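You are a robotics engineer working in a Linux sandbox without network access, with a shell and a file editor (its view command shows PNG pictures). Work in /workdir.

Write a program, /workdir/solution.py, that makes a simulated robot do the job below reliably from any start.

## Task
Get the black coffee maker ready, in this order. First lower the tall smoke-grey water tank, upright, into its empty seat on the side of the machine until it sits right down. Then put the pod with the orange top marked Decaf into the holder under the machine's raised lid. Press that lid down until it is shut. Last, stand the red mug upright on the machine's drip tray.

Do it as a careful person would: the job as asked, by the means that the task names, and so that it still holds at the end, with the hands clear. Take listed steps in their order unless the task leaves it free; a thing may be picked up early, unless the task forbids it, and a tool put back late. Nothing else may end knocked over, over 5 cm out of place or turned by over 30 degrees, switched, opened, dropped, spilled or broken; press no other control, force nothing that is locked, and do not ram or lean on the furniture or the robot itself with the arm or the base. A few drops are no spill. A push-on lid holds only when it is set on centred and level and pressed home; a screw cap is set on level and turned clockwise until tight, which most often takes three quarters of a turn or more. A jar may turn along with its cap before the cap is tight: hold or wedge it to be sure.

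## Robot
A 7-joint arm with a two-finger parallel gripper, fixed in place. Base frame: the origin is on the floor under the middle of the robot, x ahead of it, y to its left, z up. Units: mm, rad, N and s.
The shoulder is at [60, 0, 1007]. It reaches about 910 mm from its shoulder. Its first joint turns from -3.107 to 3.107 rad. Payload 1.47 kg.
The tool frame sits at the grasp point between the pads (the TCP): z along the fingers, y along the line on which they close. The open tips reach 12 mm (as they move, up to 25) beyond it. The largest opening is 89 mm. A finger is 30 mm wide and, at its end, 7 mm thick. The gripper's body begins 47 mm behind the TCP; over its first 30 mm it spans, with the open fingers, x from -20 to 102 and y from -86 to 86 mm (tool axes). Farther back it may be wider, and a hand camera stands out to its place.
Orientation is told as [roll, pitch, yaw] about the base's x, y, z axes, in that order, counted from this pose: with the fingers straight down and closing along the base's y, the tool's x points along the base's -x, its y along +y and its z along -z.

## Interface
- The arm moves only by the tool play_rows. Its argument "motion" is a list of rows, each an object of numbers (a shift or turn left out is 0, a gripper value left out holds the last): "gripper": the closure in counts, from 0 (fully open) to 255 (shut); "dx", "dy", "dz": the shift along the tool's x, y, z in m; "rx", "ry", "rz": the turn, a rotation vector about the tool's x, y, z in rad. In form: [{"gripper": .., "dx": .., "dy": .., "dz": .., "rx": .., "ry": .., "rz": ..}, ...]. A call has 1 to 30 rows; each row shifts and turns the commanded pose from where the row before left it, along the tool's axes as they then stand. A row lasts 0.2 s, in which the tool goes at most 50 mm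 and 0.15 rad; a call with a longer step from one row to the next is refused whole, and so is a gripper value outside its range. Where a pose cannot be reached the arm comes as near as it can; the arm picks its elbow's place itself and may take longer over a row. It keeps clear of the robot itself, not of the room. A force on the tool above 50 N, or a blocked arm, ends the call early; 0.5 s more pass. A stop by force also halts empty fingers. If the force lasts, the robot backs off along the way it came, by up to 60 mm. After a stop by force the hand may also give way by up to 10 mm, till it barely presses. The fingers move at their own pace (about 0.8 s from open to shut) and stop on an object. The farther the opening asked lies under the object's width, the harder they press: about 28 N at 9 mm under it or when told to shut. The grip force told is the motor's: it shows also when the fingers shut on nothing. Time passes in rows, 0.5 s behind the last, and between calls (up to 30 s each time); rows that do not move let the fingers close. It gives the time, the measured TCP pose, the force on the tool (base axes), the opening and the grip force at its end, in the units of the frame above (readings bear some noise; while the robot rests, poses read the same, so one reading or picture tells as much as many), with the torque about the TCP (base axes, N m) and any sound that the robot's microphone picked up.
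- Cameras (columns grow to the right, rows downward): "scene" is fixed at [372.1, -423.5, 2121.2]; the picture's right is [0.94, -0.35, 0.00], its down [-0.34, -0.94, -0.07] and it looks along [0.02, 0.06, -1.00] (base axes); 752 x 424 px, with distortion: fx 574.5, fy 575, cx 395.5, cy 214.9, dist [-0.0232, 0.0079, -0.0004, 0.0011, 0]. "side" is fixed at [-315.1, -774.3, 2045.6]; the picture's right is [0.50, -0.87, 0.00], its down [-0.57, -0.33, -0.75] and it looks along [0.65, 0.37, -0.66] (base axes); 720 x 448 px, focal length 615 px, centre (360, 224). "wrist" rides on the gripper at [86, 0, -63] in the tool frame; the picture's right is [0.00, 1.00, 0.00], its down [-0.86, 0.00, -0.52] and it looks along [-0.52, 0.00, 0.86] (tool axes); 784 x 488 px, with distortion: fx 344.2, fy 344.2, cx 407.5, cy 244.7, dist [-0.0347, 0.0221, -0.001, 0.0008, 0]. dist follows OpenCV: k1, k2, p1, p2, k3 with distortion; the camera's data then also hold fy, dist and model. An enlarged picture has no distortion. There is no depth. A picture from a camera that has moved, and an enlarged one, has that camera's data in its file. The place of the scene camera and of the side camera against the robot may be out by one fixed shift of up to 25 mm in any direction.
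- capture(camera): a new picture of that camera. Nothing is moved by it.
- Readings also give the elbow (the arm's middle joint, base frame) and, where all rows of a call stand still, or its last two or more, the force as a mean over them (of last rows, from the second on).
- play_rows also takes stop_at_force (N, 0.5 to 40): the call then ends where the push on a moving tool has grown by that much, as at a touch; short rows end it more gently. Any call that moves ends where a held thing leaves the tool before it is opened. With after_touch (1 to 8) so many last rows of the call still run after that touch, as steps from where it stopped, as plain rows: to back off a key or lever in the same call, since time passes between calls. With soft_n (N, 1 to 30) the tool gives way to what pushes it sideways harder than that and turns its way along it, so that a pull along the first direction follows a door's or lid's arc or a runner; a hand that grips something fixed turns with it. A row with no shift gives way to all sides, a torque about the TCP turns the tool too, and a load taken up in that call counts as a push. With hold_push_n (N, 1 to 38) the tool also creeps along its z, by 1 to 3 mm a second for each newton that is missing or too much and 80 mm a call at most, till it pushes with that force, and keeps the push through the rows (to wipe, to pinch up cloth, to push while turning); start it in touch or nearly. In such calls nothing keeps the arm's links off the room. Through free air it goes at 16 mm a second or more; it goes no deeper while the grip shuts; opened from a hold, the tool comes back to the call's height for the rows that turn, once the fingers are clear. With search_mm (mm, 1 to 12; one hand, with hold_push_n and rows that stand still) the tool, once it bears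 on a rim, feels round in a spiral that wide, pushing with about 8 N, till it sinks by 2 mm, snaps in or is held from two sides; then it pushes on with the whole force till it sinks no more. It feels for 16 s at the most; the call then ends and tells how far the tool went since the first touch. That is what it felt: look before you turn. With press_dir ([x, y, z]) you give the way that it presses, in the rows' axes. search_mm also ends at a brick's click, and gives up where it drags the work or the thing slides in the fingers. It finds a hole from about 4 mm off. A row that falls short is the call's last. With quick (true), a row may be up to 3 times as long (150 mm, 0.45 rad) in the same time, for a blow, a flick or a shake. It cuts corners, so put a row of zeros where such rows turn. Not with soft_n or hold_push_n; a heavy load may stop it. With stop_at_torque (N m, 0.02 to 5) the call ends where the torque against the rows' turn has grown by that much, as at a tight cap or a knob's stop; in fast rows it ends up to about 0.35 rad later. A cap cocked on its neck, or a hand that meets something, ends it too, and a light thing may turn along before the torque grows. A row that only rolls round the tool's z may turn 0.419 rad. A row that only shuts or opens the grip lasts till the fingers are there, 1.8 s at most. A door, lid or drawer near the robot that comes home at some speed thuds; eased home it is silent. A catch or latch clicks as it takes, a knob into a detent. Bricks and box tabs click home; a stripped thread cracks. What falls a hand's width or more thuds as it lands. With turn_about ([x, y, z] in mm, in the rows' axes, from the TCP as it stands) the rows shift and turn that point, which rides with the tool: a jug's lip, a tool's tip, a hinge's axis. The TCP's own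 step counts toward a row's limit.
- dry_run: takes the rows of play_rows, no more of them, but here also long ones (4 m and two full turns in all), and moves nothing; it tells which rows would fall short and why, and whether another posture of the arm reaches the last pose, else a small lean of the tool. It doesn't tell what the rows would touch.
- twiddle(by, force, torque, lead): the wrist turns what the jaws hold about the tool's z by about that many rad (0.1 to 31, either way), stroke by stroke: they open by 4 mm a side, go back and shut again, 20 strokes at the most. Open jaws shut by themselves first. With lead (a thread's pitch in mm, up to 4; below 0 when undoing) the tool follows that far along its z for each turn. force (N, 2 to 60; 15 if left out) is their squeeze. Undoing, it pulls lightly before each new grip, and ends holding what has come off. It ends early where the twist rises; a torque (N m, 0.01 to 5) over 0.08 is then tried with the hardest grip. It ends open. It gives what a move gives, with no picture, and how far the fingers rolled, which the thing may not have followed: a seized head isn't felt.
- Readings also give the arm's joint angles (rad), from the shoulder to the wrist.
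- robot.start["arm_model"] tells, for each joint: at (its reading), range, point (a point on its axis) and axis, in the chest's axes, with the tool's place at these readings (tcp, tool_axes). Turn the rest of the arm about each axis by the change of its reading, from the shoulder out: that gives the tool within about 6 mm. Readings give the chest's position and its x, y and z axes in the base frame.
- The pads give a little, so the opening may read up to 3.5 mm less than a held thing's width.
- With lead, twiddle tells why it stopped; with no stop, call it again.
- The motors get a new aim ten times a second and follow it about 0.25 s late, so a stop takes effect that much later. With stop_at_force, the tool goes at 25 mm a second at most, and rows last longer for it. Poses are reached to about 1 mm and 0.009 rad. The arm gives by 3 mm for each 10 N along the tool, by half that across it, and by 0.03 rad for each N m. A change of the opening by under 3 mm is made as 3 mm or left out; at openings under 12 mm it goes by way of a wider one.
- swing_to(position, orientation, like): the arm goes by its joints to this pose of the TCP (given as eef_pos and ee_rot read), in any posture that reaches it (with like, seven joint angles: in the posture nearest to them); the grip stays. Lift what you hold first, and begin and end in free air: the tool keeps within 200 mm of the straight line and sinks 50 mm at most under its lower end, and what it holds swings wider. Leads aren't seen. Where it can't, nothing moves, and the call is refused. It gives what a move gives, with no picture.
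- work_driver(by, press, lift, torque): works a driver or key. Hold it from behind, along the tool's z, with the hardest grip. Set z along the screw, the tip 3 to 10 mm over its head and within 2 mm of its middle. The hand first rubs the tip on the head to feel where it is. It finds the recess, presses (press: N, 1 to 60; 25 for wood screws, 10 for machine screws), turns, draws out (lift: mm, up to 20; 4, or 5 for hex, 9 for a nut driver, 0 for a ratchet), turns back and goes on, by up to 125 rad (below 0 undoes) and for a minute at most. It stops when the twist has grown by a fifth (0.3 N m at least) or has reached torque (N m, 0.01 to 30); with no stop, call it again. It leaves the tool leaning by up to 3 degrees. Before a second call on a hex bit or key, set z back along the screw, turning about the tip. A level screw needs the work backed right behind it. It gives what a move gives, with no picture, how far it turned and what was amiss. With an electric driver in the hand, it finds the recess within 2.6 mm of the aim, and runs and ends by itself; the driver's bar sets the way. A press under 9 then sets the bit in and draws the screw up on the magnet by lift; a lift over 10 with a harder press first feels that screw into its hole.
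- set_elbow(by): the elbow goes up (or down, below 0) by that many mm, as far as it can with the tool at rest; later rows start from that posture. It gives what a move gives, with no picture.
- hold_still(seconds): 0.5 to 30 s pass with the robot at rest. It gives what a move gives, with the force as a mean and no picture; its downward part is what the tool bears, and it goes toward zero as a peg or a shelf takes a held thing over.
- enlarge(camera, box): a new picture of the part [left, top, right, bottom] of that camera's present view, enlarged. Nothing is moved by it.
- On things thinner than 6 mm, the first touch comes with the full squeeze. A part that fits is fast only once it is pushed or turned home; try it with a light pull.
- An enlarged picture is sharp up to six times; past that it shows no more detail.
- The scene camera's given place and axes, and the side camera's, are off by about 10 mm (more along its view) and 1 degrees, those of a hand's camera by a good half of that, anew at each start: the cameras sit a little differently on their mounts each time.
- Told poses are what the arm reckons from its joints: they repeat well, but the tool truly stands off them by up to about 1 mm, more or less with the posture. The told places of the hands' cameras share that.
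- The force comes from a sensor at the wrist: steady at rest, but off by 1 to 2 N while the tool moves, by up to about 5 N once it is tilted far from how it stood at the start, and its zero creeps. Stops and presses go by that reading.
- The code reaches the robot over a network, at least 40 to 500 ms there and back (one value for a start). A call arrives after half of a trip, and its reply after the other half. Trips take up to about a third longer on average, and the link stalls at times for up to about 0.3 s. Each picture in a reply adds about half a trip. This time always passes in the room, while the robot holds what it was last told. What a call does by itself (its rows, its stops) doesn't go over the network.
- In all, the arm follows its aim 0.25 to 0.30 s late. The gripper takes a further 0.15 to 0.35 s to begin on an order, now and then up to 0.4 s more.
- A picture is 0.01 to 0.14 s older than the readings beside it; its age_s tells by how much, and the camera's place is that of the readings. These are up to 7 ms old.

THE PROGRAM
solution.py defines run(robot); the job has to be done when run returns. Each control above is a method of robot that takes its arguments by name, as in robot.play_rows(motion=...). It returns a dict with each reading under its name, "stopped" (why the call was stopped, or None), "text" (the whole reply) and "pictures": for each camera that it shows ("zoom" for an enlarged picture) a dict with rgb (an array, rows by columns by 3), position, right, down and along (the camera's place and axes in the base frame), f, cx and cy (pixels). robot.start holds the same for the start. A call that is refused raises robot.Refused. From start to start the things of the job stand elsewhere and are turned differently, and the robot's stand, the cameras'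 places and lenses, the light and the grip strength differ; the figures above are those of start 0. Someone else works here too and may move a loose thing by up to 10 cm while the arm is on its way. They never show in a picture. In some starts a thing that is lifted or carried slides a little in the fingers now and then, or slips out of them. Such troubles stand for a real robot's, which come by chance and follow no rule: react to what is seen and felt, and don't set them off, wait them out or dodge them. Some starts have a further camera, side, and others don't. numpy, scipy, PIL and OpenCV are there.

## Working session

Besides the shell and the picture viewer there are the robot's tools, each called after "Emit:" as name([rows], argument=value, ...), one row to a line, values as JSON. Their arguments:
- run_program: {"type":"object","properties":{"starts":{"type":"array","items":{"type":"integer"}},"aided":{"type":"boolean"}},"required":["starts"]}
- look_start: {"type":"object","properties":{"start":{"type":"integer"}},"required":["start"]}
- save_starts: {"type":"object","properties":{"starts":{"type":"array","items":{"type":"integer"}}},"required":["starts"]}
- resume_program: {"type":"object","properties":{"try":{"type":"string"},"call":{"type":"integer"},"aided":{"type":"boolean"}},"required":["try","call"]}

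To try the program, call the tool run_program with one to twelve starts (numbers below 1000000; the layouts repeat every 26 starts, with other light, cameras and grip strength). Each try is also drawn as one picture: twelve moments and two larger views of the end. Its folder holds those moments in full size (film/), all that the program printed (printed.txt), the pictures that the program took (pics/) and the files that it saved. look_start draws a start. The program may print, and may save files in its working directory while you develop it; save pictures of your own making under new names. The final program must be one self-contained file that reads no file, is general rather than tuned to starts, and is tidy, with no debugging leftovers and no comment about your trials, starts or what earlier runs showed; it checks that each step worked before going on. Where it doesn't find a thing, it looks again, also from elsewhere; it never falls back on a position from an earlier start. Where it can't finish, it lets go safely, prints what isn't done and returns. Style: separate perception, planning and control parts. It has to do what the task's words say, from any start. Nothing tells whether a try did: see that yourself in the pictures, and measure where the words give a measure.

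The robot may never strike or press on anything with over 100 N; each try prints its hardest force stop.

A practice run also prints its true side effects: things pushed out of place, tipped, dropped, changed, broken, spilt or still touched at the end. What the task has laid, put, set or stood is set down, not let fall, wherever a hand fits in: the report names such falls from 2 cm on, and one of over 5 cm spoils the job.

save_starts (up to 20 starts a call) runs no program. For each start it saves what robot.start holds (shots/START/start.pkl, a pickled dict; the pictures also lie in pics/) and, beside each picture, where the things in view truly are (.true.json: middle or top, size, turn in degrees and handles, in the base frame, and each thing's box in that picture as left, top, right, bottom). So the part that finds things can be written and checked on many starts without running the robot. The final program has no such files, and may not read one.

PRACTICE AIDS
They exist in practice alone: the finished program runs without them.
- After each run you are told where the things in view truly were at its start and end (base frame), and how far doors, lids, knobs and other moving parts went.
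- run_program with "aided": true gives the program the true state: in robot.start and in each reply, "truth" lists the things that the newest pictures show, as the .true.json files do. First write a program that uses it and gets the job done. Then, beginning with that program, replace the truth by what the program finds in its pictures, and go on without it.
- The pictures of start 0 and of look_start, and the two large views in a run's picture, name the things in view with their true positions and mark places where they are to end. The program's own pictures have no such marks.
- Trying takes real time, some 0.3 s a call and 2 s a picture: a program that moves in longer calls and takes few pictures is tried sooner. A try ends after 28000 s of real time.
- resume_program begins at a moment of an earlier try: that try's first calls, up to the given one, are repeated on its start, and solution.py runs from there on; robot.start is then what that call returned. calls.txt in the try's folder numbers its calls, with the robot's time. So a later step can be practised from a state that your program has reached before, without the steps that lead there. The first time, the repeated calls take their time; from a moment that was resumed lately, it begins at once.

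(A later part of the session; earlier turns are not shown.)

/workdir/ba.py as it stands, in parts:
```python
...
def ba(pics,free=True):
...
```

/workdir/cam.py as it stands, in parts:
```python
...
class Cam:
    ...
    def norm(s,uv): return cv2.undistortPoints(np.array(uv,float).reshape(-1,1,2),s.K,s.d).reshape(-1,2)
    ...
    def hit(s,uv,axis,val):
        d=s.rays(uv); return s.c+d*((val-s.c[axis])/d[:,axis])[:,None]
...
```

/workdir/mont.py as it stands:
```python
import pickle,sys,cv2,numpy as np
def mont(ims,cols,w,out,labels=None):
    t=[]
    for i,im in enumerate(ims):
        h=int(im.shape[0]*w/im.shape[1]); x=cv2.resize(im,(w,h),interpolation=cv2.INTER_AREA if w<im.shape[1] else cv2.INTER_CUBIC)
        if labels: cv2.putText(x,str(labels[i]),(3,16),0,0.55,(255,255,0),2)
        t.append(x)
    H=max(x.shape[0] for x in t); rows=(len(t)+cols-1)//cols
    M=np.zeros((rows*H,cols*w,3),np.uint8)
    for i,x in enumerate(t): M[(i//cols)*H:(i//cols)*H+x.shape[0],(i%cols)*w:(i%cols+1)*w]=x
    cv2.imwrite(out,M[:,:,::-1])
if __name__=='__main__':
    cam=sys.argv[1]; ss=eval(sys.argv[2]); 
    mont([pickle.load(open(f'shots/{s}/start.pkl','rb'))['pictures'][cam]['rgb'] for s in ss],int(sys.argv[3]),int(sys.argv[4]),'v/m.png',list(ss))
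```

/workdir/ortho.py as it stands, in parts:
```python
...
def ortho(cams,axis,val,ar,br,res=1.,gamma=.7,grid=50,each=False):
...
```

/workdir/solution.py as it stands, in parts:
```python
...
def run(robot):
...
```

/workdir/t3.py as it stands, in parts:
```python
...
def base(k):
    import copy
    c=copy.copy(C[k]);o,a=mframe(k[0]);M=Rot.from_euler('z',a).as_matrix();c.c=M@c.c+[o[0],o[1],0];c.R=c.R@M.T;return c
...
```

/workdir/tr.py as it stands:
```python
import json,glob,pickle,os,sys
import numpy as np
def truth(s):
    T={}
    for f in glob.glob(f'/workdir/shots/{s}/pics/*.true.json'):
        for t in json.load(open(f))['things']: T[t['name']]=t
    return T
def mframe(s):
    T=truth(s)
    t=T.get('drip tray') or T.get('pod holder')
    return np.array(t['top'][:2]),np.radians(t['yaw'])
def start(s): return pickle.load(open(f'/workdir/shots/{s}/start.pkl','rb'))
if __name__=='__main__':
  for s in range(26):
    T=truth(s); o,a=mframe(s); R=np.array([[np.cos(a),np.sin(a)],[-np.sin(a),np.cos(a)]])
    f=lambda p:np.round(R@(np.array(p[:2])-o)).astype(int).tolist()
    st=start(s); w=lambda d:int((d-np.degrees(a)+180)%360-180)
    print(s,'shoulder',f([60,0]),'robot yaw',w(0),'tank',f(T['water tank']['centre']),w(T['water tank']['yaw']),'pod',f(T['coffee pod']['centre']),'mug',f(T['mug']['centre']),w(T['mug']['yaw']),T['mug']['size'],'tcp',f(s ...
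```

View /workdir/v/m.png

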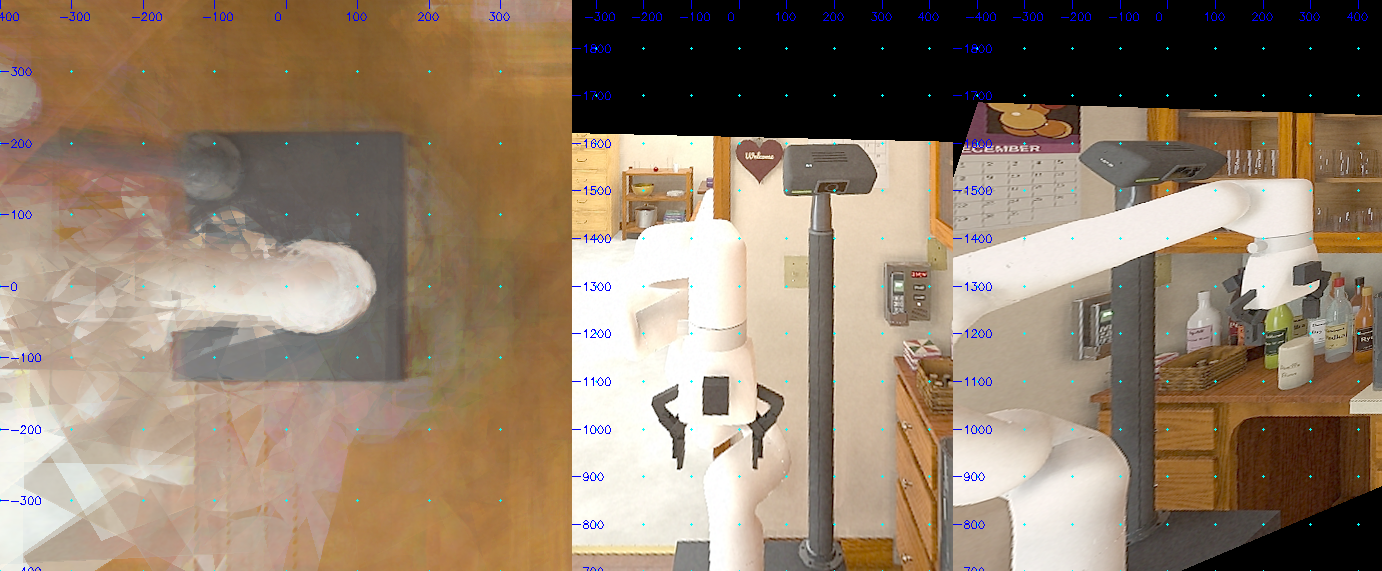

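```bash
cd /workdir
mkdir -p src; cat > src/a_head.py <<'E'
"""Gets the pod coffee maker ready: tank into its seat, pod into the holder, lid shut, mug on the tray.

Lengths are in mm and angles in degrees, except for joint angles. Poses are 4 x 4 matrices. All is
reckoned in the machine's frame: the origin is on the floor under the pod holder, x runs to the right
as one faces the machine, y to its back and z up. The frame is found anew in the pictures of each run.

Parts: geometry, shapes, perception, planning, control, and the job itself.
"""
import itertools
from dataclasses import dataclass, field, replace

import cv2
import numpy as np
from scipy.spatial.transform import Rotation


class Failed(Exception):
    """A step could not be done."""


# ======================================================================================================
# Geometry
# ======================================================================================================

def shift(x=0.0, y=0.0, z=0.0):
    pose = np.eye(4)
    pose[:3, 3] = x, y, z
    return pose


def turn(axis, degrees):
    c, s = np.cos(np.radians(degrees)), np.sin(np.radians(degrees))
    i, j = {"x": (1, 2), "y": (2, 0), "z": (0, 1)}[axis]
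    pose = np.eye(4)
    pose[i, i], pose[i, j], pose[j, i], pose[j, j] = c, -s, s, c
    return pose


def stand(x, y, z, yaw=0.0):
    """The pose of an upright thing."""
    return shift(x, y, z) @ turn("z", yaw)


def aim(heading, dip, roll=0.0):
    """The tool pointing along a heading, dipped under the level; at roll 0 its camera is on top."""
    return turn("z", heading) @ turn("y", dip + 90) @ turn("z", 180 + roll)


def twist(vector):
    """The pose for a turn (rotation vector, rad) followed by a shift."""
    pose = shift(*vector[3:])
    pose[:3, :3] = cv2.Rodrigues(np.array(vector[:3], float))[0]
    return pose


def inverse(pose):
    return np.linalg.inv(pose)


def apply(pose, points):
    return np.asarray(points, float) @ pose[:3, :3].T + pose[:3, 3]


def unit(vectors):
    return vectors / np.maximum(np.linalg.norm(vectors, axis=-1, keepdims=True), 1e-9)


def wrap(degrees, period=360.0):
    return (degrees + period / 2) % period - period / 2


def heading_of(vector):
    return float(np.degrees(np.arctan2(vector[1], vector[0])))


def yaw_of(pose):
    return heading_of(pose[:, 0])


def tilt_of(pose):
    return float(np.degrees(np.arccos(np.clip(pose[2, 2], -1, 1))))


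def gap(a, b):
    """The distance and the angle between two poses."""
    cosine = (np.trace(a[:3, :3].T @ b[:3, :3]) - 1) / 2
    return np.linalg.norm(b[:3, 3] - a[:3, 3]), np.degrees(np.arccos(np.clip(cosine, -1, 1)))


def interpolate(waypoints, step=20.0, angle=6.0):
    """Poses along straight lines through the waypoints, the first and the last included."""
    poses = [np.array(waypoints[:1])]
    for a, b in zip(waypoints, waypoints[1:]):
        distance, degrees = gap(a, b)
        count = int(np.ceil(max(distance / step, degrees / angle, 1e-6)))
        shares = np.arange(1, count + 1)[:, None] / count
        rotation = Rotation.from_matrix(a[:3, :3].T @ b[:3, :3]).as_rotvec()
        part = np.tile(np.eye(4), (count, 1, 1))
        part[:, :3, :3] = a[:3, :3] @ Rotation.from_rotvec(shares * rotation).as_matrix()
        part[:, :3, 3] = a[:3, 3] + shares * (b[:3, 3] - a[:3, 3])
        poses.append(part)
    return np.concatenate(poses)


def grid(*axes):
    return np.array(list(itertools.product(*axes)), float)


def ring(radius, z, count):
    angles = np.arange(count) * 2 * np.pi / count
    return np.c_[radius * np.cos(angles), radius * np.sin(angles), np.full(count, float(z))]


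@dataclass(frozen=True)
class Solid:
    """A box whose upright edges are rounded; fully rounded it is a cylinder."""
    name: str
    pose: np.ndarray
    half: np.ndarray
    radius: float = 0.0

    def moved(self, pose):
        return replace(self, pose=pose @ self.pose)

    def distance(self, points):
        local = np.abs((points - self.pose[:3, 3]) @ self.pose[:3, :3]) - self.half
        x, y, z = local[..., 0] + self.radius, local[..., 1] + self.radius, local[..., 2]
        plan = np.hypot(np.maximum(x, 0), np.maximum(y, 0)) + np.minimum(np.maximum(x, y), 0) - self.radius
        return np.hypot(np.maximum(plan, 0), np.maximum(z, 0)) + np.minimum(np.maximum(plan, z), 0)

    def hides(self, eye, points, inset=0.0):
        """Tells for each point whether the box, shrunk by the inset, lies between it and the eye."""
        local = inverse(self.pose)
        start = apply(local, eye)
        way = apply(local, points) - start
        way[np.abs(way) < 1e-9] = 1e-9
        half = np.maximum(self.half - inset, 0.01)
        a, b = (-half - start) / way, (half - start) / way
        enter, leave = np.minimum(a, b).max(-1), np.maximum(a, b).min(-1)
        return (enter < leave) & (enter < 1) & (leave > 0)


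def box(name, x, y, z, radius=0.0):
    bounds = np.array([x, y, z], float)
    return Solid(name, shift(*bounds.mean(1)), (bounds[:, 1] - bounds[:, 0]) / 2, radius)


E
cat > src/b_shapes.py <<'E'
# ======================================================================================================
# Shapes: the machine and what stands round it, the things of the job, and the robot
# ======================================================================================================

COUNTER_Z = 915.0
COUNTER_X, COUNTER_Y = (-160.0, 765.0), (-193.0, 470.0)
TRAY_Z = 935.0
SEAT = stand(-118, 157, 935)
SEAT_LIP_Z = 952.0
HOLDER_FLOOR_Z, HOLDER_TOP_Z = 1130.0, 1155.5
LID_HINGE = shift(0, 51, 1193)
LID_TOP = 13.0

MACHINE = [
    box("tray", (-73, 73), (-62, 66), (COUNTER_Z, TRAY_Z)),
    box("seat", (-159, 75), (66, 245), (COUNTER_Z, 935)),
    box("seat", (-159, -155), (67, 245), (935, SEAT_LIP_Z)),
    box("seat", (-159, -78), (67, 71), (935, SEAT_LIP_Z)),
    box("body", (-75, 75), (66, 242), (935, 1210)),
    box("buttons", (-55, 55), (125, 215), (1210, 1216)),
    box("head", (-74, 74), (-54, 66), (1094, HOLDER_TOP_Z)),
]
LID = [
    box("lid", (-75, 75), (-108, 6), (-12, LID_TOP)),
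    box("lid", (-79, -71), (-111, 2), (-35, -10)),
    box("lid", (71, 79), (-111, 2), (-35, -10)),
    box("lid", (-79, 79), (-111, -103), (-35, -10)),
    box("lid", (-46, 46), (-129, -108), (-9, 4)),
]
KITCHEN = [
    box("counter", COUNTER_X, COUNTER_Y, (0, COUNTER_Z)),
    box("stove", (765, 1500), (-270, 470), (0, 940)),
    box("desk", (-1500, -160), (30, 470), (0, 800)),
    box("candle", (-700, -470), (30, 200), (800, 950)),
    box("bottles", (-1500, -270), (160, 470), (800, 1130)),
    box("cabinet", (-220, 1500), (172, 470), (1322, 2300)),
    box("cabinet", (-1500, -215), (172, 470), (1198, 2300)),
    box("knob", (165, 225), (135, 175), (1420, 1480)),
    box("radio", (30, 415), (210, 470), (1235, 1322)),
    box("carton", (165, 300), (78, 245), (COUNTER_Z, 1100)),
    box("carton", (112, 180), (78, 245), (1080, 1160)),
    box("clip", (375, 445), (20, 130), (COUNTER_Z, 940)),
    box("dish", (505, 610), (10, 200), (COUNTER_Z, 1010)),
    box("crockery", (75, 765), (200, 470), (COUNTER_Z, 1160)),
]
ROBOT_STAND = [
    box("column", (-3, 123), (-63, 63), (740, 1060), 63),
    box("platform", (-165, 170), (-135, 220), (0, 745)),
    box("mast", (-142, -68), (133, 207), (740, 1500), 37),
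    box("mast", (-190, 70), (70, 290), (1480, 1620)),
]


def lid_pose(angle):
    return LID_HINGE @ turn("x", -angle)


def lid_solids(angle):
    return [part.moved(lid_pose(angle)) for part in LID]


@dataclass(frozen=True)
class Thing:
    """A loose thing. Its origin is the middle of its foot; skin holds points on its outside."""
    name: str
    height: float
    solids: list
    skin: np.ndarray

    def at(self, pose):
        return [part.moved(pose) for part in self.solids]


TANK_HALF, TANK_CORNER, TANK_HEIGHT, TANK_WALL = np.array([34.0, 81.5]), 22.0, 250.0, 3.0
POD_TOP, POD_FOOT, POD_HEIGHT = 22.5, 17.0, 43.0
MUG_RADIUS, MUG_HEIGHT, MUG_WALL = 41.0, 96.0, 4.0
HANDLE_REACH, HANDLE_Z, HANDLE_RADIUS = 77.0, (18.0, 85.0), 5.5


def tank_outline(z, inset=0.0):
    """Points round the tank's wall, anticlockwise."""
    core = TANK_HALF - TANK_CORNER
    points = []
    for quarter, signs in enumerate([(1, 1), (-1, 1), (-1, -1), (1, -1)]):
        angles = np.radians(90 * quarter + np.linspace(0, 90, 5))
        points += list(core * signs + (TANK_CORNER - inset) * np.c_[np.cos(angles), np.sin(angles)])
        if quarter % 2:
            along = np.linspace(core[1], -core[1], 8)[1:-1] * -signs[1]
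        else:
            along = []
        side = (TANK_HALF[0] - inset) * signs[0]
        points += [(side, -y * signs[0] * signs[1] * -1) for y in along]
    return np.c_[np.array(points), np.full(len(points), float(z))]


TANK = Thing("tank", TANK_HEIGHT, [box("tank", (-34, 34), (-81.5, 81.5), (0, TANK_HEIGHT), TANK_CORNER)],
             np.concatenate([tank_outline(z) for z in (0, 40, 190, 225, 250)]))
POD = Thing("pod", POD_HEIGHT, [box("pod", (-POD_TOP, POD_TOP), (-POD_TOP, POD_TOP), (0, POD_HEIGHT), POD_TOP)],
            np.r_[ring(POD_FOOT, 0, 8), ring(POD_TOP, POD_HEIGHT, 12)])
MUG = Thing("mug", MUG_HEIGHT,
            [box("mug", (-MUG_RADIUS, MUG_RADIUS), (-MUG_RADIUS, MUG_RADIUS), (0, MUG_HEIGHT), MUG_RADIUS),
             box("handle", (MUG_RADIUS, HANDLE_REACH), (-HANDLE_RADIUS, HANDLE_RADIUS), HANDLE_Z)],
            np.r_[ring(MUG_RADIUS, 0, 16), ring(MUG_RADIUS, MUG_HEIGHT, 16),
                  grid((60, HANDLE_REACH), (-HANDLE_RADIUS, HANDLE_RADIUS), HANDLE_Z)])

FULL_OPENING = 89.0
PAD_HALF_WIDTH = 16.0
CAMERA_MOUNT = shift(86, 0, -63) @ turn("y", -31.2)


def link_angle(opening):
    return np.arccos((opening / 2 - 9) / 55)


def tip_reach(opening):
    """How far the fingertips stand out beyond the tool's origin."""
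    return 12 + 55 * (np.sin(link_angle(opening)) - np.sin(link_angle(FULL_OPENING)))


def balls(points, radius):
    return np.c_[points, np.full(len(points), float(radius))]


def finger_balls(opening):
    """The two fingers as balls (x, y, z, radius) in the tool's frame."""
    y, tip = opening / 2, tip_reach(opening)
    finger = balls(np.r_[grid((-PAD_HALF_WIDTH, 0, PAD_HALF_WIDTH), (y, y + 7), (tip, tip - 13, tip - 26, tip - 40)),
                         grid((-9, 9), (y + 13,), (tip - 8, tip - 30))], 0)
    return np.r_[finger, finger * (1, -1, 1, 1)]


def palm_balls(opening):
    """The rest of the hand: finger links, body, plug and camera."""
    y, tip = opening / 2, tip_reach(opening)
    knuckle = link_angle(opening) - np.radians(26)
    links = balls(np.r_[grid((-8, 8), (y + 11,), (tip - 46,)),
                        [(0, y + 26, tip - 61), (0, 35 + 46 * np.cos(knuckle), -91 + 46 * np.sin(knuckle))]], 9)
    rim = np.array([(1, 0), (1, 0.45), (0.85, 0.85), (0, 1), (-0.85, 0.85), (-1, 0.45), (-1, 0)])
    body = np.concatenate([np.c_[rim * (x, wide), np.full(len(rim), z)] for x, wide, z in
                           [(21, 46, -47), (25, 53, -65), (29, 53, -90), (33, 52, -115), (38, 48, -145)]])
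    plug = grid((-57,), (16,), (-82, -102, -122))
    camera = np.array([(x, 13, z) for x, z in [(96, -66), (104, -77), (111, -88), (89, -101), (76, -80), (86, -73)]])
    half = np.r_[links, balls(np.r_[body, plug, camera], 0)]
    middle = balls([(0, 0, -47), (45, 0, -117), (60, 0, -107), (75, 0, -98)], 0) + (0, 0, 0, 1) * np.c_[[0, 7, 7, 7]]
    return np.r_[half, half[half[:, 1] > 0] * (1, -1, 1, 1), middle]


def hand_balls(opening):
    return np.r_[finger_balls(opening), palm_balls(opening)]


E
cat > src/d_plan.py <<'E'
# ======================================================================================================
# Planning
# ======================================================================================================

class Arm:
    """The arm's kinematics in the machine's frame. All methods take many postures at once."""

    LIMIT_MARGIN = 0.12
    STRAIGHTEST_ELBOW = 0.55

    def __init__(self, start, base):
        model = start["arm_model"]
        chest = shift(*start["chest position"])
        chest[:3, :3] = np.transpose(start["chest axes"])
        chest = base @ chest
        self.zero = np.array(model["at"])
        self.limits = np.array(model["range"]) + (self.LIMIT_MARGIN, -self.LIMIT_MARGIN)
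        self.limits[3, 0] = self.STRAIGHTEST_ELBOW
        self.points = apply(chest, model["point"])
        self.axes = unit(np.array(model["axis"]) @ chest[:3, :3].T)
        tool = shift(*model["tcp"])
        tool[:3, :3] = Rotation.from_matrix(np.transpose(model["tool_axes"])).as_matrix()
        self.tool_at_zero = chest @ tool
        self.shoulder = self.points[0]
        self.facing = yaw_of(base)
        self.stand = [part.moved(base) for part in ROBOT_STAND]
        self.crosses = np.array([np.cross(np.eye(3), axis) for axis in self.axes])

    def chain(self, joints):
        """The tool's pose, and a point on each joint's axis with that axis."""
        count = len(joints)
        change = (joints - self.zero)[:, :, None, None]
        turns = np.eye(3) + np.sin(change) * self.crosses + (1 - np.cos(change)) * (self.crosses @ self.crosses)
        rotation, offset = np.tile(np.eye(3), (count, 1, 1)), np.zeros((count, 3))
        points, axes = np.empty((count, 7, 3)), np.empty((count, 7, 3))
        for i in range(7):
            points[:, i], axes[:, i] = rotation @ self.points[i] + offset, rotation @ self.axes[i]
            rotation = rotation @ turns[:, i]
            offset = points[:, i] - rotation @ self.points[i]
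        tool = np.tile(np.eye(4), (count, 1, 1))
        tool[:, :3, :3], tool[:, :3, 3] = rotation, offset
        return tool @ self.tool_at_zero, points, axes

    def tool(self, joints):
        return self.chain(np.atleast_2d(joints))[0]

    def step(self, joints, goals):
        """The least change of the joints that heads for the goals, and how far off these are (mm)."""
        tool, points, axes = self.chain(joints)
        lever = 300.0
        error = np.c_[(goals[:, :3, 3] - tool[:, :3, 3]) / lever,
                      Rotation.from_matrix(goals[:, :3, :3] @ tool[:, :3, :3].transpose(0, 2, 1)).as_rotvec()]
        columns = np.concatenate([np.cross(axes, tool[:, None, :3, 3] - points) / lever, axes], 2)
        normal = columns.transpose(0, 2, 1) @ columns + 3e-4 * np.eye(6)
        change = (columns @ np.linalg.solve(normal, error[:, :, None]))[:, :, 0]
        change /= np.maximum(1, np.abs(change).max(1, keepdims=True) / 0.4)
        return change, np.linalg.norm(error, axis=1) * lever

    def solve(self, seeds, goals, rounds=40):
        """Postures for the goals, grown from the seeds, and whether each reaches its goal."""
        joints = np.array(seeds, float)
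        for _ in range(rounds):
            change, error = self.step(joints, goals)
            joints = np.clip(joints + change, *self.limits.T)
        return joints, error < 1.0

    def follow(self, joints, paths):
        """The postures that the arm passes when it is led along paths, and whether it keeps to each."""
        postures, kept = [], np.ones(len(joints), bool)
        for goals in paths.transpose(1, 0, 2, 3):
            before = joints
            for _ in range(3):
                change, error = self.step(joints, goals)
                joints = joints + change
            kept &= (error < 1.5) & (np.abs(joints - before).max(1) < 0.35)
            postures.append(joints)
        postures = np.stack(postures, 1)
        return postures, kept & (self.slack(postures).min(1) > -0.03)

    def slack(self, joints):
        return np.minimum(joints - self.limits[:, 0], self.limits[:, 1] - joints).min(-1)

    def seeds(self, goal, count, rng):
        """Postures with a raised elbow to begin the search from."""
        bearing = np.radians(wrap(heading_of(apply(goal, (0, 0, -250)) - self.shoulder) - self.facing))
        seeds = rng.normal((0, 0.2, 0, 1.6, 0, 0.8, 0), (0, 0.5, 0.7, 0.3, 1.5, 0.5, 1.3), (count, 7))
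        seeds[:, 0] = bearing - 0.8 * seeds[:, 2]
        return np.clip(seeds, *self.limits.T)

    def balls(self, joints):
        """The tool's pose, and the arm as balls: upper arm, elbow and forearm, wrist."""
        tool, points, axes = self.chain(joints)
        shoulder, elbow, wrist = points[:, 0], points[:, 3], points[:, 5]
        tip, along = tool[:, :3, 3], tool[:, :3, 2]
        upper = [(shoulder + (elbow - shoulder) * share, 68) for share in (0.45, 0.75)]
        fore = [(elbow + axes[:, 3] * side, 60) for side in (-45, 45)]
        fore += [(wrist - axes[:, 4] * back, radius) for back, radius in [(270, 58), (210, 52), (155, 50)]]
        fore += [(wrist - axes[:, 4] * back + axes[:, 5] * side, 38) for back in (100, 50, 0) for side in (-28, 28)]
        flange = [((wrist + tip - along * 247) / 2, 42)]
        flange += [(tip - along * back, radius) for back, radius in [(170, 41), (200, 42), (230, 42), (257, 48)]]
        return tool, [np.stack([np.c_[at, np.full(len(at), radius)] for at, radius in part], 1)
                      for part in (upper, fore, flange)]

    def clearance(self, joints, solids):
        """The room between the arm, without its hand, and the solids or the robot itself."""
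        tool, (upper, fore, flange) = self.balls(joints)
        outer = np.concatenate([fore, flange], 1)
        hand = placed(tool, np.array([(0, 0, -5, 45), (0, 45, -70, 42), (0, -45, -70, 42), (0, 0, -115, 58),
                                      (94, 0, -84, 24)], float))
        room = np.minimum(room_round(outer, solids + self.stand), room_round(upper, solids + self.stand[1:]))
        room = np.minimum(room, room_round(hand, self.stand))
        for a, b in [(hand, np.concatenate([upper, fore[:, :9]], 1)), (flange, upper)]:
            between = np.linalg.norm(a[:, :, None, :3] - b[:, None, :, :3], axis=3) - a[:, :, None, 3] - b[:, None, :, 3]
            room = np.minimum(room, between.min((1, 2)))
        return room


def placed(poses, local):
    """Balls given in a moving frame, at each of its poses."""
    centres = local[:, :3] @ poses[:, :3, :3].transpose(0, 2, 1) + poses[:, None, :3, 3]
    return np.concatenate([centres, np.broadcast_to(local[:, 3:], centres.shape[:2] + (1,))], 2)


def room_round(clouds, solids, most=80.0):
    """For each cloud of balls, the least distance to any of the solids."""
    room = np.full(len(clouds), most)
    middles = clouds[:, :, :3].mean(1)
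    sizes = (np.linalg.norm(clouds[:, :, :3] - middles[:, None], axis=2) + clouds[:, :, 3]).max(1)
    for solid in solids:
        near = solid.distance(middles) - sizes < room
        if near.any():
            room[near] = np.minimum(room[near], (solid.distance(clouds[near, :, :3]) - clouds[near, :, 3]).min(1))
    return room


def without(solids, *names):
    return [solid for solid in solids if solid.name not in names]


@dataclass
class World:
    """What is known of the workplace: the poses of the loose things and the angle of the lid."""
    poses: dict = field(default_factory=dict)
    lid: float = 62.0

    def solids(self, but=None):
        loose = [part for thing in (TANK, POD, MUG) if thing is not but and thing.name in self.poses
                 for part in thing.at(self.poses[thing.name])]
        return KITCHEN + MACHINE + lid_solids(self.lid) + loose


@dataclass(frozen=True)
class Grasp:
    """A way to take a thing: the tool's pose and its way out in the thing's frame, and the openings."""
    kind: str
    tool: np.ndarray
    way_out: np.ndarray
    opening: float
    width: float
    cost: float = 0.0

    def approach(self, pose):
        """Waypoints from free air to the grip, for the thing at this pose."""
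        return [pose @ shift(*offset) @ self.tool for offset in self.way_out[::-1]] + [pose @ self.tool]


@dataclass
class Transfer:
    """A thing is taken, led through the poses of a route and let go at the last one."""
    thing: Thing
    grasp: Grasp
    route: list
    cost: float = 0.0
    joints: np.ndarray = None

    def legs(self):
        carry = [pose @ self.grasp.tool for pose in interpolate(self.route)]
        return (interpolate(self.grasp.approach(self.route[0])), np.array(carry),
                interpolate(self.grasp.approach(self.route[-1])[::-1]))


def shortfall(room, wanted):
    """The cost of having less room than wanted."""
    return np.maximum(0, 1 - room / wanted) ** 2 * 10


def backwards(heading, back, up):
    return np.array([-back * np.cos(np.radians(heading)), -back * np.sin(np.radians(heading)), up])


def tank_grasps():
    """Pinches of a long wall from above, over the tank's middle; in the seat that wall is the outer one."""
    for dip, roll in [(40, 0), (50, 180), (60, 180), (70, 180)]:
        tool = (shift(-TANK_HALF[0] + TANK_WALL / 2, 0, TANK_HEIGHT - 12) @ aim(90, dip, roll)
                @ shift(z=12 - tip_reach(TANK_WALL)))
        yield Grasp("wall", tool, np.array([backwards(90, 0, 40), backwards(90, 30, 75)]), 36, TANK_WALL,
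                    abs(dip - 60) / 20)


def pod_grasps(steep=False):
    """Grips across the pod's top, the fingers so high that they stay over the holder."""
    width = 2 * POD_TOP
    for heading, dip in itertools.product(range(0, 360, 15), (30, 45, 65, 90) if steep else (12, 15, 18)):
        lowest = 11 * np.sin(np.radians(dip)) + PAD_HALF_WIDTH * np.cos(np.radians(dip))
        height = max(POD_HEIGHT, 28 + lowest) if not steep else POD_HEIGHT - 4
        tool = shift(z=height) @ aim(heading, dip) @ shift(z=11 - tip_reach(width))
        way_out = np.array([backwards(heading, 10, 12), backwards(heading, 70, 45)])
        yield Grasp("top", tool, way_out, 68, width, abs(dip - 15) / 20)


def mug_grasps(rim=False):
    """Grips round the body and of the handle; pinches of the rim serve only to move the mug elsewhere."""
    for heading, dip, height in itertools.product((-55, -45, -30, -15, 0, 15, 30, 45, 55), (8, 14), (55, 68)):
        tool = shift(z=height) @ aim(heading, dip) @ shift(z=-5)
        way_out = np.array([backwards(heading, 58, 8), backwards(heading, 95, 25)])
        yield Grasp("body", tool, way_out, FULL_OPENING, 2 * MUG_RADIUS, abs(heading) / 100)
    for dip in (10, 20, 30):
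        tool = shift(HANDLE_REACH - 12, 0, 64) @ aim(180, dip) @ shift(z=12 - tip_reach(2 * HANDLE_RADIUS))
        way_out = np.array([backwards(180, 35, 10), backwards(180, 75, 35)])
        yield Grasp("handle", tool, way_out, 50, 2 * HANDLE_RADIUS, 0.5)
    if rim:
        for spot, side, dip in itertools.product(range(45, 316, 15), (-90, 90), (35, 45, 60, 80)):
            tool = (turn("z", spot) @ shift(MUG_RADIUS - MUG_WALL / 2, 0, MUG_HEIGHT - 4) @ aim(side, dip)
                    @ shift(z=12 - tip_reach(MUG_WALL)))
            way_out = np.array([backwards(spot + side, 0, 35), backwards(spot + side, 35, 70)])
            yield Grasp("rim", tool, way_out, 30, MUG_WALL, 1 + (80 - dip) / 30)


def raised(pose, z):
    return shift(z=z - pose[2, 3]) @ pose


class Planner:
    """Chooses grasps, routes and postures that keep the hand, its load and the arm clear."""

    LEAST_ROOM = 3.0
    SEEDS = 14

    def __init__(self, arm, world):
        self.arm, self.world = arm, world
        self.rng = np.random.default_rng(0)

    # Postures

    def postures_for(self, paths, solids, now, fixed=False):
        """For each path the best posture to begin it in and its cost; with fixed, that is the present one."""
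        count = 1 if fixed else self.SEEDS
        longest = max(len(path) for path in paths)
        padded = np.array([np.r_[path, np.repeat(path[-1:], longest - len(path), 0)] for path in paths])
        owner = np.repeat(np.arange(len(paths)), count)
        seeds = np.concatenate([np.r_[[now], self.arm.seeds(path[0], count - 1, self.rng)] for path in paths])
        begin, reached = self.arm.solve(seeds, padded[owner, 0])
        reached[reached] = self.arm.clearance(begin[reached], solids) > 8
        best = [(np.inf, None)] * len(paths)
        if reached.any():
            owner = owner[reached]
            postures, kept = self.arm.follow(begin[reached], padded[owner])
            for index, joints in zip(owner[kept], postures[kept]):
                cost = self.posture_cost(joints[:len(paths[index])], solids, now)
                if cost < best[index][0]:
                    best[index] = (cost, joints[0])
        return best

    def posture_cost(self, joints, solids, now):
        room = self.arm.clearance(joints, solids).min()
        if room < 8:
            return np.inf
        steps = np.abs(np.diff(joints, axis=0, prepend=joints[:1]))
        return (shortfall(room, 45) + 0.3 * shortfall(self.arm.slack(joints).min(), 0.35) + 6 * steps.max()
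                + 0.1 * steps.sum() + 0.15 * np.linalg.norm(joints[0] - now))

    def free(self, joints, opening, margin):
        """Tells for each posture whether the arm and the empty hand have this much room."""
        solids = self.world.solids()
        hand = room_round(placed(self.arm.tool(joints), hand_balls(opening)), solids)
        return np.minimum(hand, self.arm.clearance(joints, solids)) > margin

    def way(self, now, goal, opening):
        """Postures through which the empty arm can swing in straight lines, or None."""
        def clear(a, b):
            joints = np.linspace(a, b, int(np.abs(b - a).max() / 0.04) + 2)
            from_ends = np.minimum(np.abs(joints - now).max(1), np.abs(joints - goal).max(1))
            return self.free(joints, opening, np.minimum(35, 2 + 110 * from_ends))[1:].all()

        if clear(now, goal):
            return [goal]
        ahead, behind = [[now]], [[goal]]
        for spread in (0.2, 0.35, 0.5, 0.7, 0.9, 0.9):
            vias = now + self.rng.uniform(0, 1, (150, 1)) * (goal - now) + self.rng.normal(0, spread, (150, 7))
            vias = np.clip(vias, *(self.arm.limits + (0.15, -0.15)).T)
            vias = vias[self.free(vias, opening, 50) & (self.arm.tool(vias)[:, 2, 3] < 1650)]
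            for via in sorted(vias, key=lambda v: np.linalg.norm(v - now) + np.linalg.norm(v - goal))[:40]:
                joined = []
                for tree in (ahead, behind):
                    nearest = min(tree, key=lambda branch: np.linalg.norm(branch[-1] - via))
                    for branch in [tree[0]] + [nearest] * (nearest is not tree[0]):
                        if clear(branch[-1], via):
                            joined.append(branch + [via])
                            tree.append(joined[-1])
                            break
                if len(joined) == 2:
                    return joined[0][1:] + joined[1][-2::-1]
        return None

    # Transfers

    def hand_room(self, thing, grasp, pose):
        """The room for the open hand on its way to the thing at this pose."""
        path = interpolate(grasp.approach(pose), step=15)
        return room_round(placed(path, hand_balls(grasp.opening)), self.world.solids(but=thing)).min()

    def carry_room(self, transfer):
        """The room for the closed hand and for its load between lifting off and setting down."""
        solids = self.world.solids(but=transfer.thing)
        poses = interpolate(transfer.route[1:-1])
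        hand = room_round(placed(poses @ transfer.grasp.tool, hand_balls(transfer.grasp.width)), solids)
        load = room_round(placed(poses, balls(transfer.thing.skin, 0)), without(solids, "counter"))
        return min(hand.min(), load.min() + 3)

    def within_reach(self, tool):
        return np.linalg.norm(apply(tool, (0, 0, -247)) - self.arm.shoulder) < 715

    def usable(self, thing, grasps, pose):
        """The grasps for which there is room at this pose, each with its cost."""
        rated = [(grasp, self.hand_room(thing, grasp, pose)) for grasp in grasps
                 if self.within_reach(pose @ grasp.tool)]
        rated = [(grasp, shortfall(room, 15)) for grasp, room in rated if room > self.LEAST_ROOM]
        if not rated:
            return []
        paths = [(pose @ grasp.tool)[None] for grasp, _ in rated]
        middle = self.arm.limits.mean(1)
        postures = self.postures_for(paths, self.world.solids(but=thing), middle)
        return [(grasp, cost + 0.5 * extra) for (grasp, cost), (extra, joints) in zip(rated, postures)
                if joints is not None]

    def best(self, options, now, fixed=False, batch=24, batches=4):
        """The cheapest of these transfers that can be done, or None."""
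        def roomy():
            for option in sorted(options, key=lambda option: option.cost):
                room = min(self.hand_room(option.thing, option.grasp, option.route[-1]), self.carry_room(option))
                if room > self.LEAST_ROOM:
                    yield replace(option, cost=option.cost + shortfall(room, 15))

        candidates = roomy()
        for _ in range(batches):
            some = list(itertools.islice(candidates, batch))
            if not some:
                break
            paths = [np.concatenate(option.legs()) for option in some]
            postures = self.postures_for(paths, self.world.solids(but=some[0].thing), now, fixed)
            done = [replace(option, cost=option.cost + cost, joints=joints)
                    for option, (cost, joints) in zip(some, postures) if joints is not None]
            if done:
                return min(done, key=lambda option: option.cost)
        return None

    def tank_options(self):
        """Low over the counter into line with the seat, then up over the seat's lip and in from the front."""
        for flip in (0, 180):
            start = self.world.poses["tank"] @ turn("z", flip)
            lane = SEAT[0, 3] - 5
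            for grasp, cost in self.usable(TANK, tank_grasps(), start):
                for lift, y in itertools.product((10, 52), (None, -120, -150)):
                    z = max(COUNTER_Z + lift, start[2, 3] + 8)
                    route = [start, raised(start, z)]
                    if y is not None:
                        route += [stand(lane, y, z, yaw_of(start)), stand(lane, y, z)]
                    over = max(z, SEAT_LIP_Z + 9)
                    route += [stand(lane, -75, z), stand(lane, -30, over), stand(lane, SEAT[1, 3], over),
                              raised(SEAT, SEAT_LIP_Z + 9), SEAT]
                    extra = lift / 30 + (y is not None) + abs(yaw_of(start)) / 90
                    yield Transfer(TANK, grasp, route, grasp.cost + cost + extra)

    def pod_options(self):
        """To the front of the machine, up before the holder, and in under the lid."""
        start = self.world.poses["pod"]
        over = HOLDER_TOP_Z + 9
        for grasp, cost in self.usable(POD, pod_grasps(), start):
            taken = heading_of(grasp.tool[:, 2])
            for heading, lift in itertools.product((60, 75, 90), (25, 115)):
                yaw, z = heading - taken, start[2, 3] + lift
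                front = backwards(heading, 115, 0)[:2]
                route = [start, raised(start, z), stand(*front, z, yaw), stand(*front, over, yaw),
                         stand(0, -4, over, yaw), stand(0, 0, HOLDER_FLOOR_Z, yaw)]
                extra = lift / 60 + abs(wrap(yaw - yaw_of(start))) / 90 + (90 - heading) / 30
                yield Transfer(POD, grasp, route, grasp.cost + cost + extra)

    def mug_options(self, start=None):
        """Low to the front of the tray, up over its edge, and in under the head."""
        start = self.world.poses["mug"] if start is None else start
        over = TRAY_Z + 7
        for grasp, cost in self.usable(MUG, mug_grasps(), start):
            taken = heading_of(grasp.tool[:, 2])
            for heading, y in itertools.product((45, 60, 75, 90, 105), (-4, -12)):
                yaw, z = heading - taken, COUNTER_Z + 10
                goal = stand(0, y, TRAY_Z, yaw)
                if room_round(placed(goal[None], balls(MUG.skin, 0)), without(MACHINE, "tray"))[0] < 8:
                    continue
                for turn_first in (False, True):
                    via = [stand(start[0, 3], -135, z, yaw_of(start))] if turn_first else []
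                    route = [start, raised(start, max(z, start[2, 3] + 7))] + via + [
                        stand(0, -140, z, yaw), stand(0, -125, over, yaw), raised(goal, over), goal]
                    extra = abs(wrap(yaw - yaw_of(start))) / 90 - y / 8 + turn_first / 2
                    yield Transfer(MUG, grasp, route, grasp.cost + cost + extra)


E
cat > build.py <<'E'
import sys
parts=['a_head','b_shapes','c_percept','d_plan','e_control','f_job']
import os
def build(extra=(),skip=(),out='solution.py'):
    s=''.join(open(f'/workdir/src/{p}.py').read() for p in parts if p not in skip and os.path.exists(f'/workdir/src/{p}.py'))
    for e in extra: s+='\n\n'+open(e).read()
    if out: open('/workdir/'+out,'w').write(s)
    return s
if __name__=='__main__': build(sys.argv[1:])
E
cat > t4.py <<'E'
import build,time,sys
build.build(out='sol_dev.py')
from sol_dev import *
from tr import *
np.set_printoptions(precision=2,suppress=True)
def setup(s):
    st=start(s);T=truth(s);o,a=mframe(s);base=inverse(stand(*o,0,np.degrees(a)))
    w=World()
    P=lambda n:base@stand(*T[n]['centre'][:2],915,T[n]['yaw'])
    w.poses=dict(tank=P('water tank'),pod=P('coffee pod'),mug=P('mug')@shift(-MUGOFF))
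    return st,Planner(Arm(st,base),w)
MUGOFF=0
if __name__=='__main__':
  from mont import *;from cam import *
  C,_,_=pickle.load(open('ba8.pkl','rb'));c=C[35]
  print(c.hit([[1735%660*784/660,(903-820)*784/660]],2,1011),'mug true centre (277,-128)')
  for s in eval(sys.argv[1]):
    st,pl=setup(s);q=np.array(st['joint angles']);out=[]
    for n,f in [('tank',pl.tank_options),('pod',pl.pod_options),('mug',pl.mug_options)]:
        t=time.time();o=list(f());b=pl.best(o,q)
        if b is None: out.append(f'{n} NONE ({len(o)}) {time.time()-t:.1f}s')
        else:
            w=pl.way(q,b.joints,b.grasp.opening);g=b.route[0]@b.grasp.tool
            out.append(f'{n} {b.grasp.kind} c{b.cost:.1f} h{heading_of(g[:,2]):.0f} d{-np.degrees(np.arcsin(g[2,2])):.0f} way{w and len(w)} {time.time()-t:.1f}s');q=b.joints
        if n=='tank': pl.world.poses['tank']=SEAT
        if n=='pod': del pl.world.poses['pod'];pl.world.lid=0
    print(s,' | '.join(out))
E
python3 t4.py "range(26)"
```

```text
[[ 298.67 -126.8  1011.  ]] mug true centre (277,-128)
0 tank wall c7.1 h90 d50 way2 0.7s | pod top c10.1 h81 d15 way2 0.7s | mug handle c4.0 h45 d30 way2 0.8s
1 tank wall c7.8 h90 d40 way2 0.7s | pod top c8.0 h104 d18 way1 1.5s | mug body c4.5 h90 d8 way1 1.6s
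2 tank wall c7.5 h90 d50 way1 0.7s | pod top c7.8 h97 d18 way1 1.2s | mug NONE (0) 0.0s
3 tank wall c7.5 h90 d50 way1 0.8s | pod top c8.2 h66 d18 way1 1.2s | mug body c5.2 h84 d8 way1 0.6s
4 tank wall c6.6 h90 d60 way1 0.8s | pod top c7.8 h79 d18 way2 1.6s | mug NONE (20) 0.2s
5 tank wall c6.6 h90 d60 way1 0.8s | pod top c8.0 h79 d18 way3 1.2s | mug body c6.4 h44 d8 way4 1.1s
6 tank NONE (6) 0.1s | pod top c9.4 h48 d18 way3 1.1s | mug body c4.5 h67 d8 way2 1.6s
7 tank wall c6.9 h90 d50 way5 1.0s | pod top c7.8 h88 d18 way1 1.7s | mug body c4.5 h79 d8 way1 1.6s
8 tank wall c6.9 h90 d60 way1 0.9s | pod top c8.2 h87 d18 way2 1.6s | mug handle c3.5 h62 d20 way1 0.9s
9 tank wall c8.0 h90 d40 way2 0.6s | pod top c8.7 h109 d18 way2 1.5s | mug handle c4.1 h80 d30 way1 1.0s
10 tank wall c6.8 h90 d60 way2 0.8s | pod top c8.0 h83 d18 way2 1.8s | mug body c5.0 h56 d8 way1 2.3s
11 tank wall c6.9 h90 d50 way5 1.0s | pod top c8.0 h75 d18 way1 1.6s | mug NONE (0) 0.0s
12 tank wall c7.5 h90 d50 way1 0.9s | pod top c7.9 h80 d18 way2 1.5s | mug body c4.5 h65 d8 way1 1.5s
13 tank wall c7.8 h90 d40 way2 0.8s | pod top c7.8 h82 d18 way2 1.7s | mug body c4.9 h62 d8 way1 1.9s
14 tank wall c7.8 h90 d40 way2 0.8s | pod top c8.0 h95 d15 way1 1.6s | mug body c4.9 h110 d8 way1 1.3s
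15 tank wall c6.6 h90 d60 way1 0.9s | pod top c8.5 h64 d18 way2 1.5s | mug NONE (0) 0.0s
16 tank wall c6.9 h90 d50 way5 1.1s | pod top c8.0 h73 d18 way1 1.7s | mug handle c3.6 h85 d10 way1 1.0s
17 tank wall c15.4 h-8 d40 way2 0.6s | pod NONE (0) 0.1s | mug NONE (0) 0.0s
18 tank wall c11.6 h-6 d50 way2 1.2s | pod top c7.9 h76 d18 way3 1.9s | mug body c5.0 h82 d8 way1 2.3s
19 tank wall c6.6 h90 d60 way1 0.9s | pod top c8.1 h70 d18 way1 1.3s | mug NONE (20) 0.2s
20 tank wall c6.9 h90 d50 way3 0.7s | pod top c7.9 h89 d18 way2 1.5s | mug handle c3.9 h58 d10 way1 0.9s
21 tank wall c8.5 h90 d40 way1 0.6s | pod top c7.9 h68 d18 way2 1.3s | mug body c5.9 h105 d8 way5 1.0s
22 tank wall c6.3 h90 d60 way1 0.8s | pod top c7.9 h92 d18 way1 1.6s | mug body c4.6 h69 d8 way1 1.9s
23 tank wall c7.5 h90 d50 way1 0.8s | pod top c10.6 h39 d18 way3 0.5s | mug NONE (54) 0.3s
24 tank wall c6.9 h90 d60 way1 0.8s | pod top c8.2 h83 d18 way2 1.4s | mug body c5.2 h70 d8 way1 1.7s
25 tank wall c8.0 h90 d40 way1 0.6s | pod top c7.4 h91 d18 way1 1.6s | mug NONE (0) 0.0s
```

```bash
cd /workdir; cat > src/e_control.py <<'E'
# ======================================================================================================
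# Control
# ======================================================================================================

FINGERS_DOWN = np.diag([-1.0, 1.0, -1.0])


class Control:
    """Moves the hand in the machine's frame and keeps the newest readings."""

    ROW_KEYS = ("dx", "dy", "dz", "rx", "ry", "rz")

    def __init__(self, robot):
        self.robot = robot
        self.base = np.eye(4)
        self.reading = robot.start

    @property
    def tool(self):
        pose = shift(*self.reading["eef_pos"])
        pose[:3, :3] = Rotation.from_euler("xyz", self.reading["ee_rot"]).as_matrix() @ FINGERS_DOWN
        return self.base @ pose

    @property
    def joints(self):
        return np.array(self.reading["joint angles"])

    @property
    def force(self):
        return self.base[:3, :3] @ self.reading["force"]

    @property
    def width(self):
        return self.reading["gripper_width"]

    @property
    def stopped(self):
        return self.reading["stopped"]

    def rows(self, poses):
        rows = []
        for a, b in zip(poses, poses[1:]):
            step = inverse(a) @ b
            values = np.r_[step[:3, 3] / 1000, Rotation.from_matrix(step[:3, :3]).as_rotvec()]
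            rows.append(dict(zip(self.ROW_KEYS, values.tolist())))
        return rows

    def play(self, poses, **options):
        """Leads the tool through poses, one a row. False if the robot stopped on the way."""
        rows = self.rows([self.tool, *poses])
        for first in range(0, len(rows), 30):
            self.reading = self.robot.play_rows(motion=rows[first:first + 30], **options)
            if self.stopped:
                return False
        return True

    def line(self, goal, speed=120.0, **options):
        """A straight move that starts and ends gently."""
        distance, degrees = gap(self.tool, goal)
        count = int(np.ceil(1.3 * max(distance / (0.2 * speed), degrees / min(6.0, 0.05 * speed), 0.5)))
        pace = np.minimum(np.minimum(np.arange(1, count + 1), np.arange(count, 0, -1)), 1 + count / 6)
        fine = interpolate([self.tool, goal], max(distance, 0.01) / 400, max(degrees, 0.01) / 400)
        return self.play(fine[np.round(np.cumsum(pace) / pace.sum() * (len(fine) - 1)).astype(int)], **options)

    def settle(self, goal):
        """Takes out what is left between the tool and its goal."""
        for _ in range(2):
            distance, degrees = gap(self.tool, goal)
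            if distance < 0.6 and degrees < 0.2:
                break
            self.line(goal, 60)

    def grip(self, opening):
        counts = float(np.clip(255 * (1 - opening / FULL_OPENING), 0, 255))
        self.reading = self.robot.play_rows(motion=[{"gripper": round(counts)}])
        return self.width

    def rest(self):
        """The force on the resting tool."""
        self.reading = self.robot.hold_still(seconds=0.5)
        return self.force

    def swing(self, joints, tool):
        """Goes by the joints to a posture in which the tool has this pose. False if it didn't get there."""
        pose = inverse(self.base) @ tool
        try:
            self.reading = self.robot.swing_to(
                position=pose[:3, 3].tolist(), like=joints.tolist(),
                orientation=Rotation.from_matrix(pose[:3, :3] @ FINGERS_DOWN).as_euler("xyz").tolist())
        except self.robot.Refused:
            return False
        return not self.stopped and np.abs(self.joints - joints).max() < 0.35


E
cat > dbg.py <<'E'
import pickle as _pk
np.set_printoptions(precision=1,suppress=True,linewidth=200)
def info(c,tag=''):
    r=c.reading;T=c.tool
    print(f"{tag} t{r['t']} p{T[:3,3]} h{heading_of(T[:,2]):.1f} d{-np.degrees(np.arcsin(T[2,2])):.1f} f{c.force} tq{(c.base[:3,:3]@r['wrist_torque']*1000).round()} w{c.width} g{r['grasp_force']}",c.stopped or '',{k:v for k,v in r.items() if k not in KNOWN} or '')
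KNOWN={'stopped','text','t','eef_pos','ee_rot','force','wrist_torque','gripper_width','grasp_force','joint angles','elbow','chest position','chest axes','truth','pictures','arm_model'}
SNAPS=[]
def snap(c,cam='wrist',tag='',box=None):
    r=c.robot.capture(camera=cam) if box is None else c.robot.enlarge(camera=cam,box=box)
    p=list(r['pictures'].values())[0];m=inverse(c.base)
    SNAPS.append(dict(p,cam=cam,tag=tag,tp=c.tool[:3,3],tR=c.tool[:3,:3],o=m[:3,3],a=np.radians(yaw_of(m)),w=c.width,truth=r.get('truth')));_pk.dump(SNAPS,open('pics.pkl','wb'))
    return r
def true_poses(c,r=None):
    out={}
    for r in [r or c.robot.capture(camera='scene')]:
        for t in r['truth']:
            n={'water tank':'tank','coffee pod':'pod','mug':'mug'}.get(t['name'])
            if n and (n!='pod' or abs(t['centre'][2]-940)>1 or True) and n not in out:
                P=c.base@stand(*t['centre'],t['yaw'])@shift(-18*(n=='mug'),0,-dict(tank=125,pod=21.5,mug=48)[n]);out[n]=P;out[n+'_tilt']=t['tilt']
            if t['name']=='pod lid': out['lid']=t['now']
    return out
def show(c,n):
    T=true_poses(c)
    if n=='lid': print('   true lid',T.get('lid'))
    elif n in T: print('   true',n,T[n][:3,3],round(yaw_of(T[n]),1),'tilt',T[n+'_tilt'])
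def true_base(robot):
    t=[t for t in robot.start['truth'] if t['name'] in('drip tray','pod holder')][0]
    return inverse(stand(*t['top'][:2],0,t['yaw']))
E
cat > e1.py <<'E'
def goto(c,pl,q,opening):
    for attempt in range(3):
        w=pl.way(c.joints,q,opening);ok=True
        for b in w:
            a=c.joints;n=int(np.abs(b-a).max()/.8)+1
            for x in np.linspace(a,b,n+1)[1:]:
                ok=c.swing(x,pl.arm.tool(x)[0])
                if not ok: print('swing off',x.round(2).tolist(),c.joints.round(2).tolist(),c.stopped);break
            if not ok: break
        if ok: return
def do(c,pl,opts,name):
    b=pl.best(list(opts),c.joints);g=b.grasp;print(name,g.kind,b.cost,b.joints.round(2).tolist())
    c.grip(g.opening);goto(c,pl,b.joints,g.opening);snap(c,tag=name+' pre');show(c,name)
    for p in g.approach(b.route[0])[1:]: c.line(p,80,stop_at_force=10)
    c.settle(p);c.rest();info(c,'at');snap(c,tag=name+' at');c.grip(0);c.rest();info(c,'gripped');show(c,name)
    for i,p in enumerate(b.route[1:-1]):
        c.line(p@g.tool,100);info(c,'carry')
        if i==0: c.rest();info(c,'lifted');show(c,name);snap(c,tag=name+' lifted')
    c.settle(p@g.tool);c.rest();info(c,'hover');show(c,name);snap(c,tag=name+' hover');snap(c,'side',tag=name+' hover')
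    c.line(shift(z=-4)@b.route[-1]@g.tool,15,stop_at_force=3);info(c,'down');c.rest();info(c,'rest');show(c,name)
    c.grip(g.opening if name!='tank' else 26);info(c,'open')
    for p in g.approach(b.route[-1])[-2::-1]: c.line(p,80)
    info(c,'away');show(c,name);snap(c,tag=name+' after')
def run(robot):
    c=Control(robot);c.base=true_base(robot);w=World();T=true_poses(c,robot.start);w.poses={k:T[k] for k in('tank','pod','mug')}
    pl=Planner(Arm(robot.start,c.base),w)
    do(c,pl,pl.tank_options(),'tank');w.poses['tank']=SEAT
    T=true_poses(c);w.poses.update({k:T[k] for k in('pod','mug')})
    do(c,pl,pl.pod_options(),'pod');del w.poses['pod']
    c.grip(0);R=aim(70,35);fb=hand_balls(0)
    tipc=np.array([-16,0,25.])
    def at(ang,n0=0):
        for n in np.arange(0,70,.5):
            P=shift(*apply(lid_pose(ang),(-15,-100,n)))@R@shift(*-tipc)
            if room_round(placed(P[None],balls(grid(np.linspace(-16,16,3),(-7,0,7),np.linspace(-15,25,11)),0)),lid_solids(ang))[0]>0 and n>=13: break
        return shift(*apply(lid_pose(ang),(-15,-100,n+n0)))@R@shift(*-tipc)
    path=[shift(0,-70,25)@at(62,12),shift(0,0,12)@at(62,12),at(62,5)]+[at(a) for a in range(60,-1,-5)]
    cost,q=pl.postures_for([interpolate(path)],w.solids(),c.joints)[0];print(cost,q)
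    goto(c,pl,q,0);snap(c,tag='lid pre')
    for p in path[1:]: c.line(p,60,stop_at_force=35);info(c,'lid');show(c,'lid')
    for i in range(5): c.line(shift(z=-3)@c.tool,15,stop_at_force=25);info(c,'press');show(c,'lid')
    c.line(shift(0,-40,40)@c.tool);show(c,'lid');snap(c,tag='lid after');w.lid=0
    T=true_poses(c);w.poses.update({k:T[k] for k in('mug',)})
    do(c,pl,pl.mug_options(),'mug')
E
sed -i 's/^MUGOFF=0/MUGOFF=18/' t4.py; python3 build.py dbg.py e1.py
```

```text
(no output)
```

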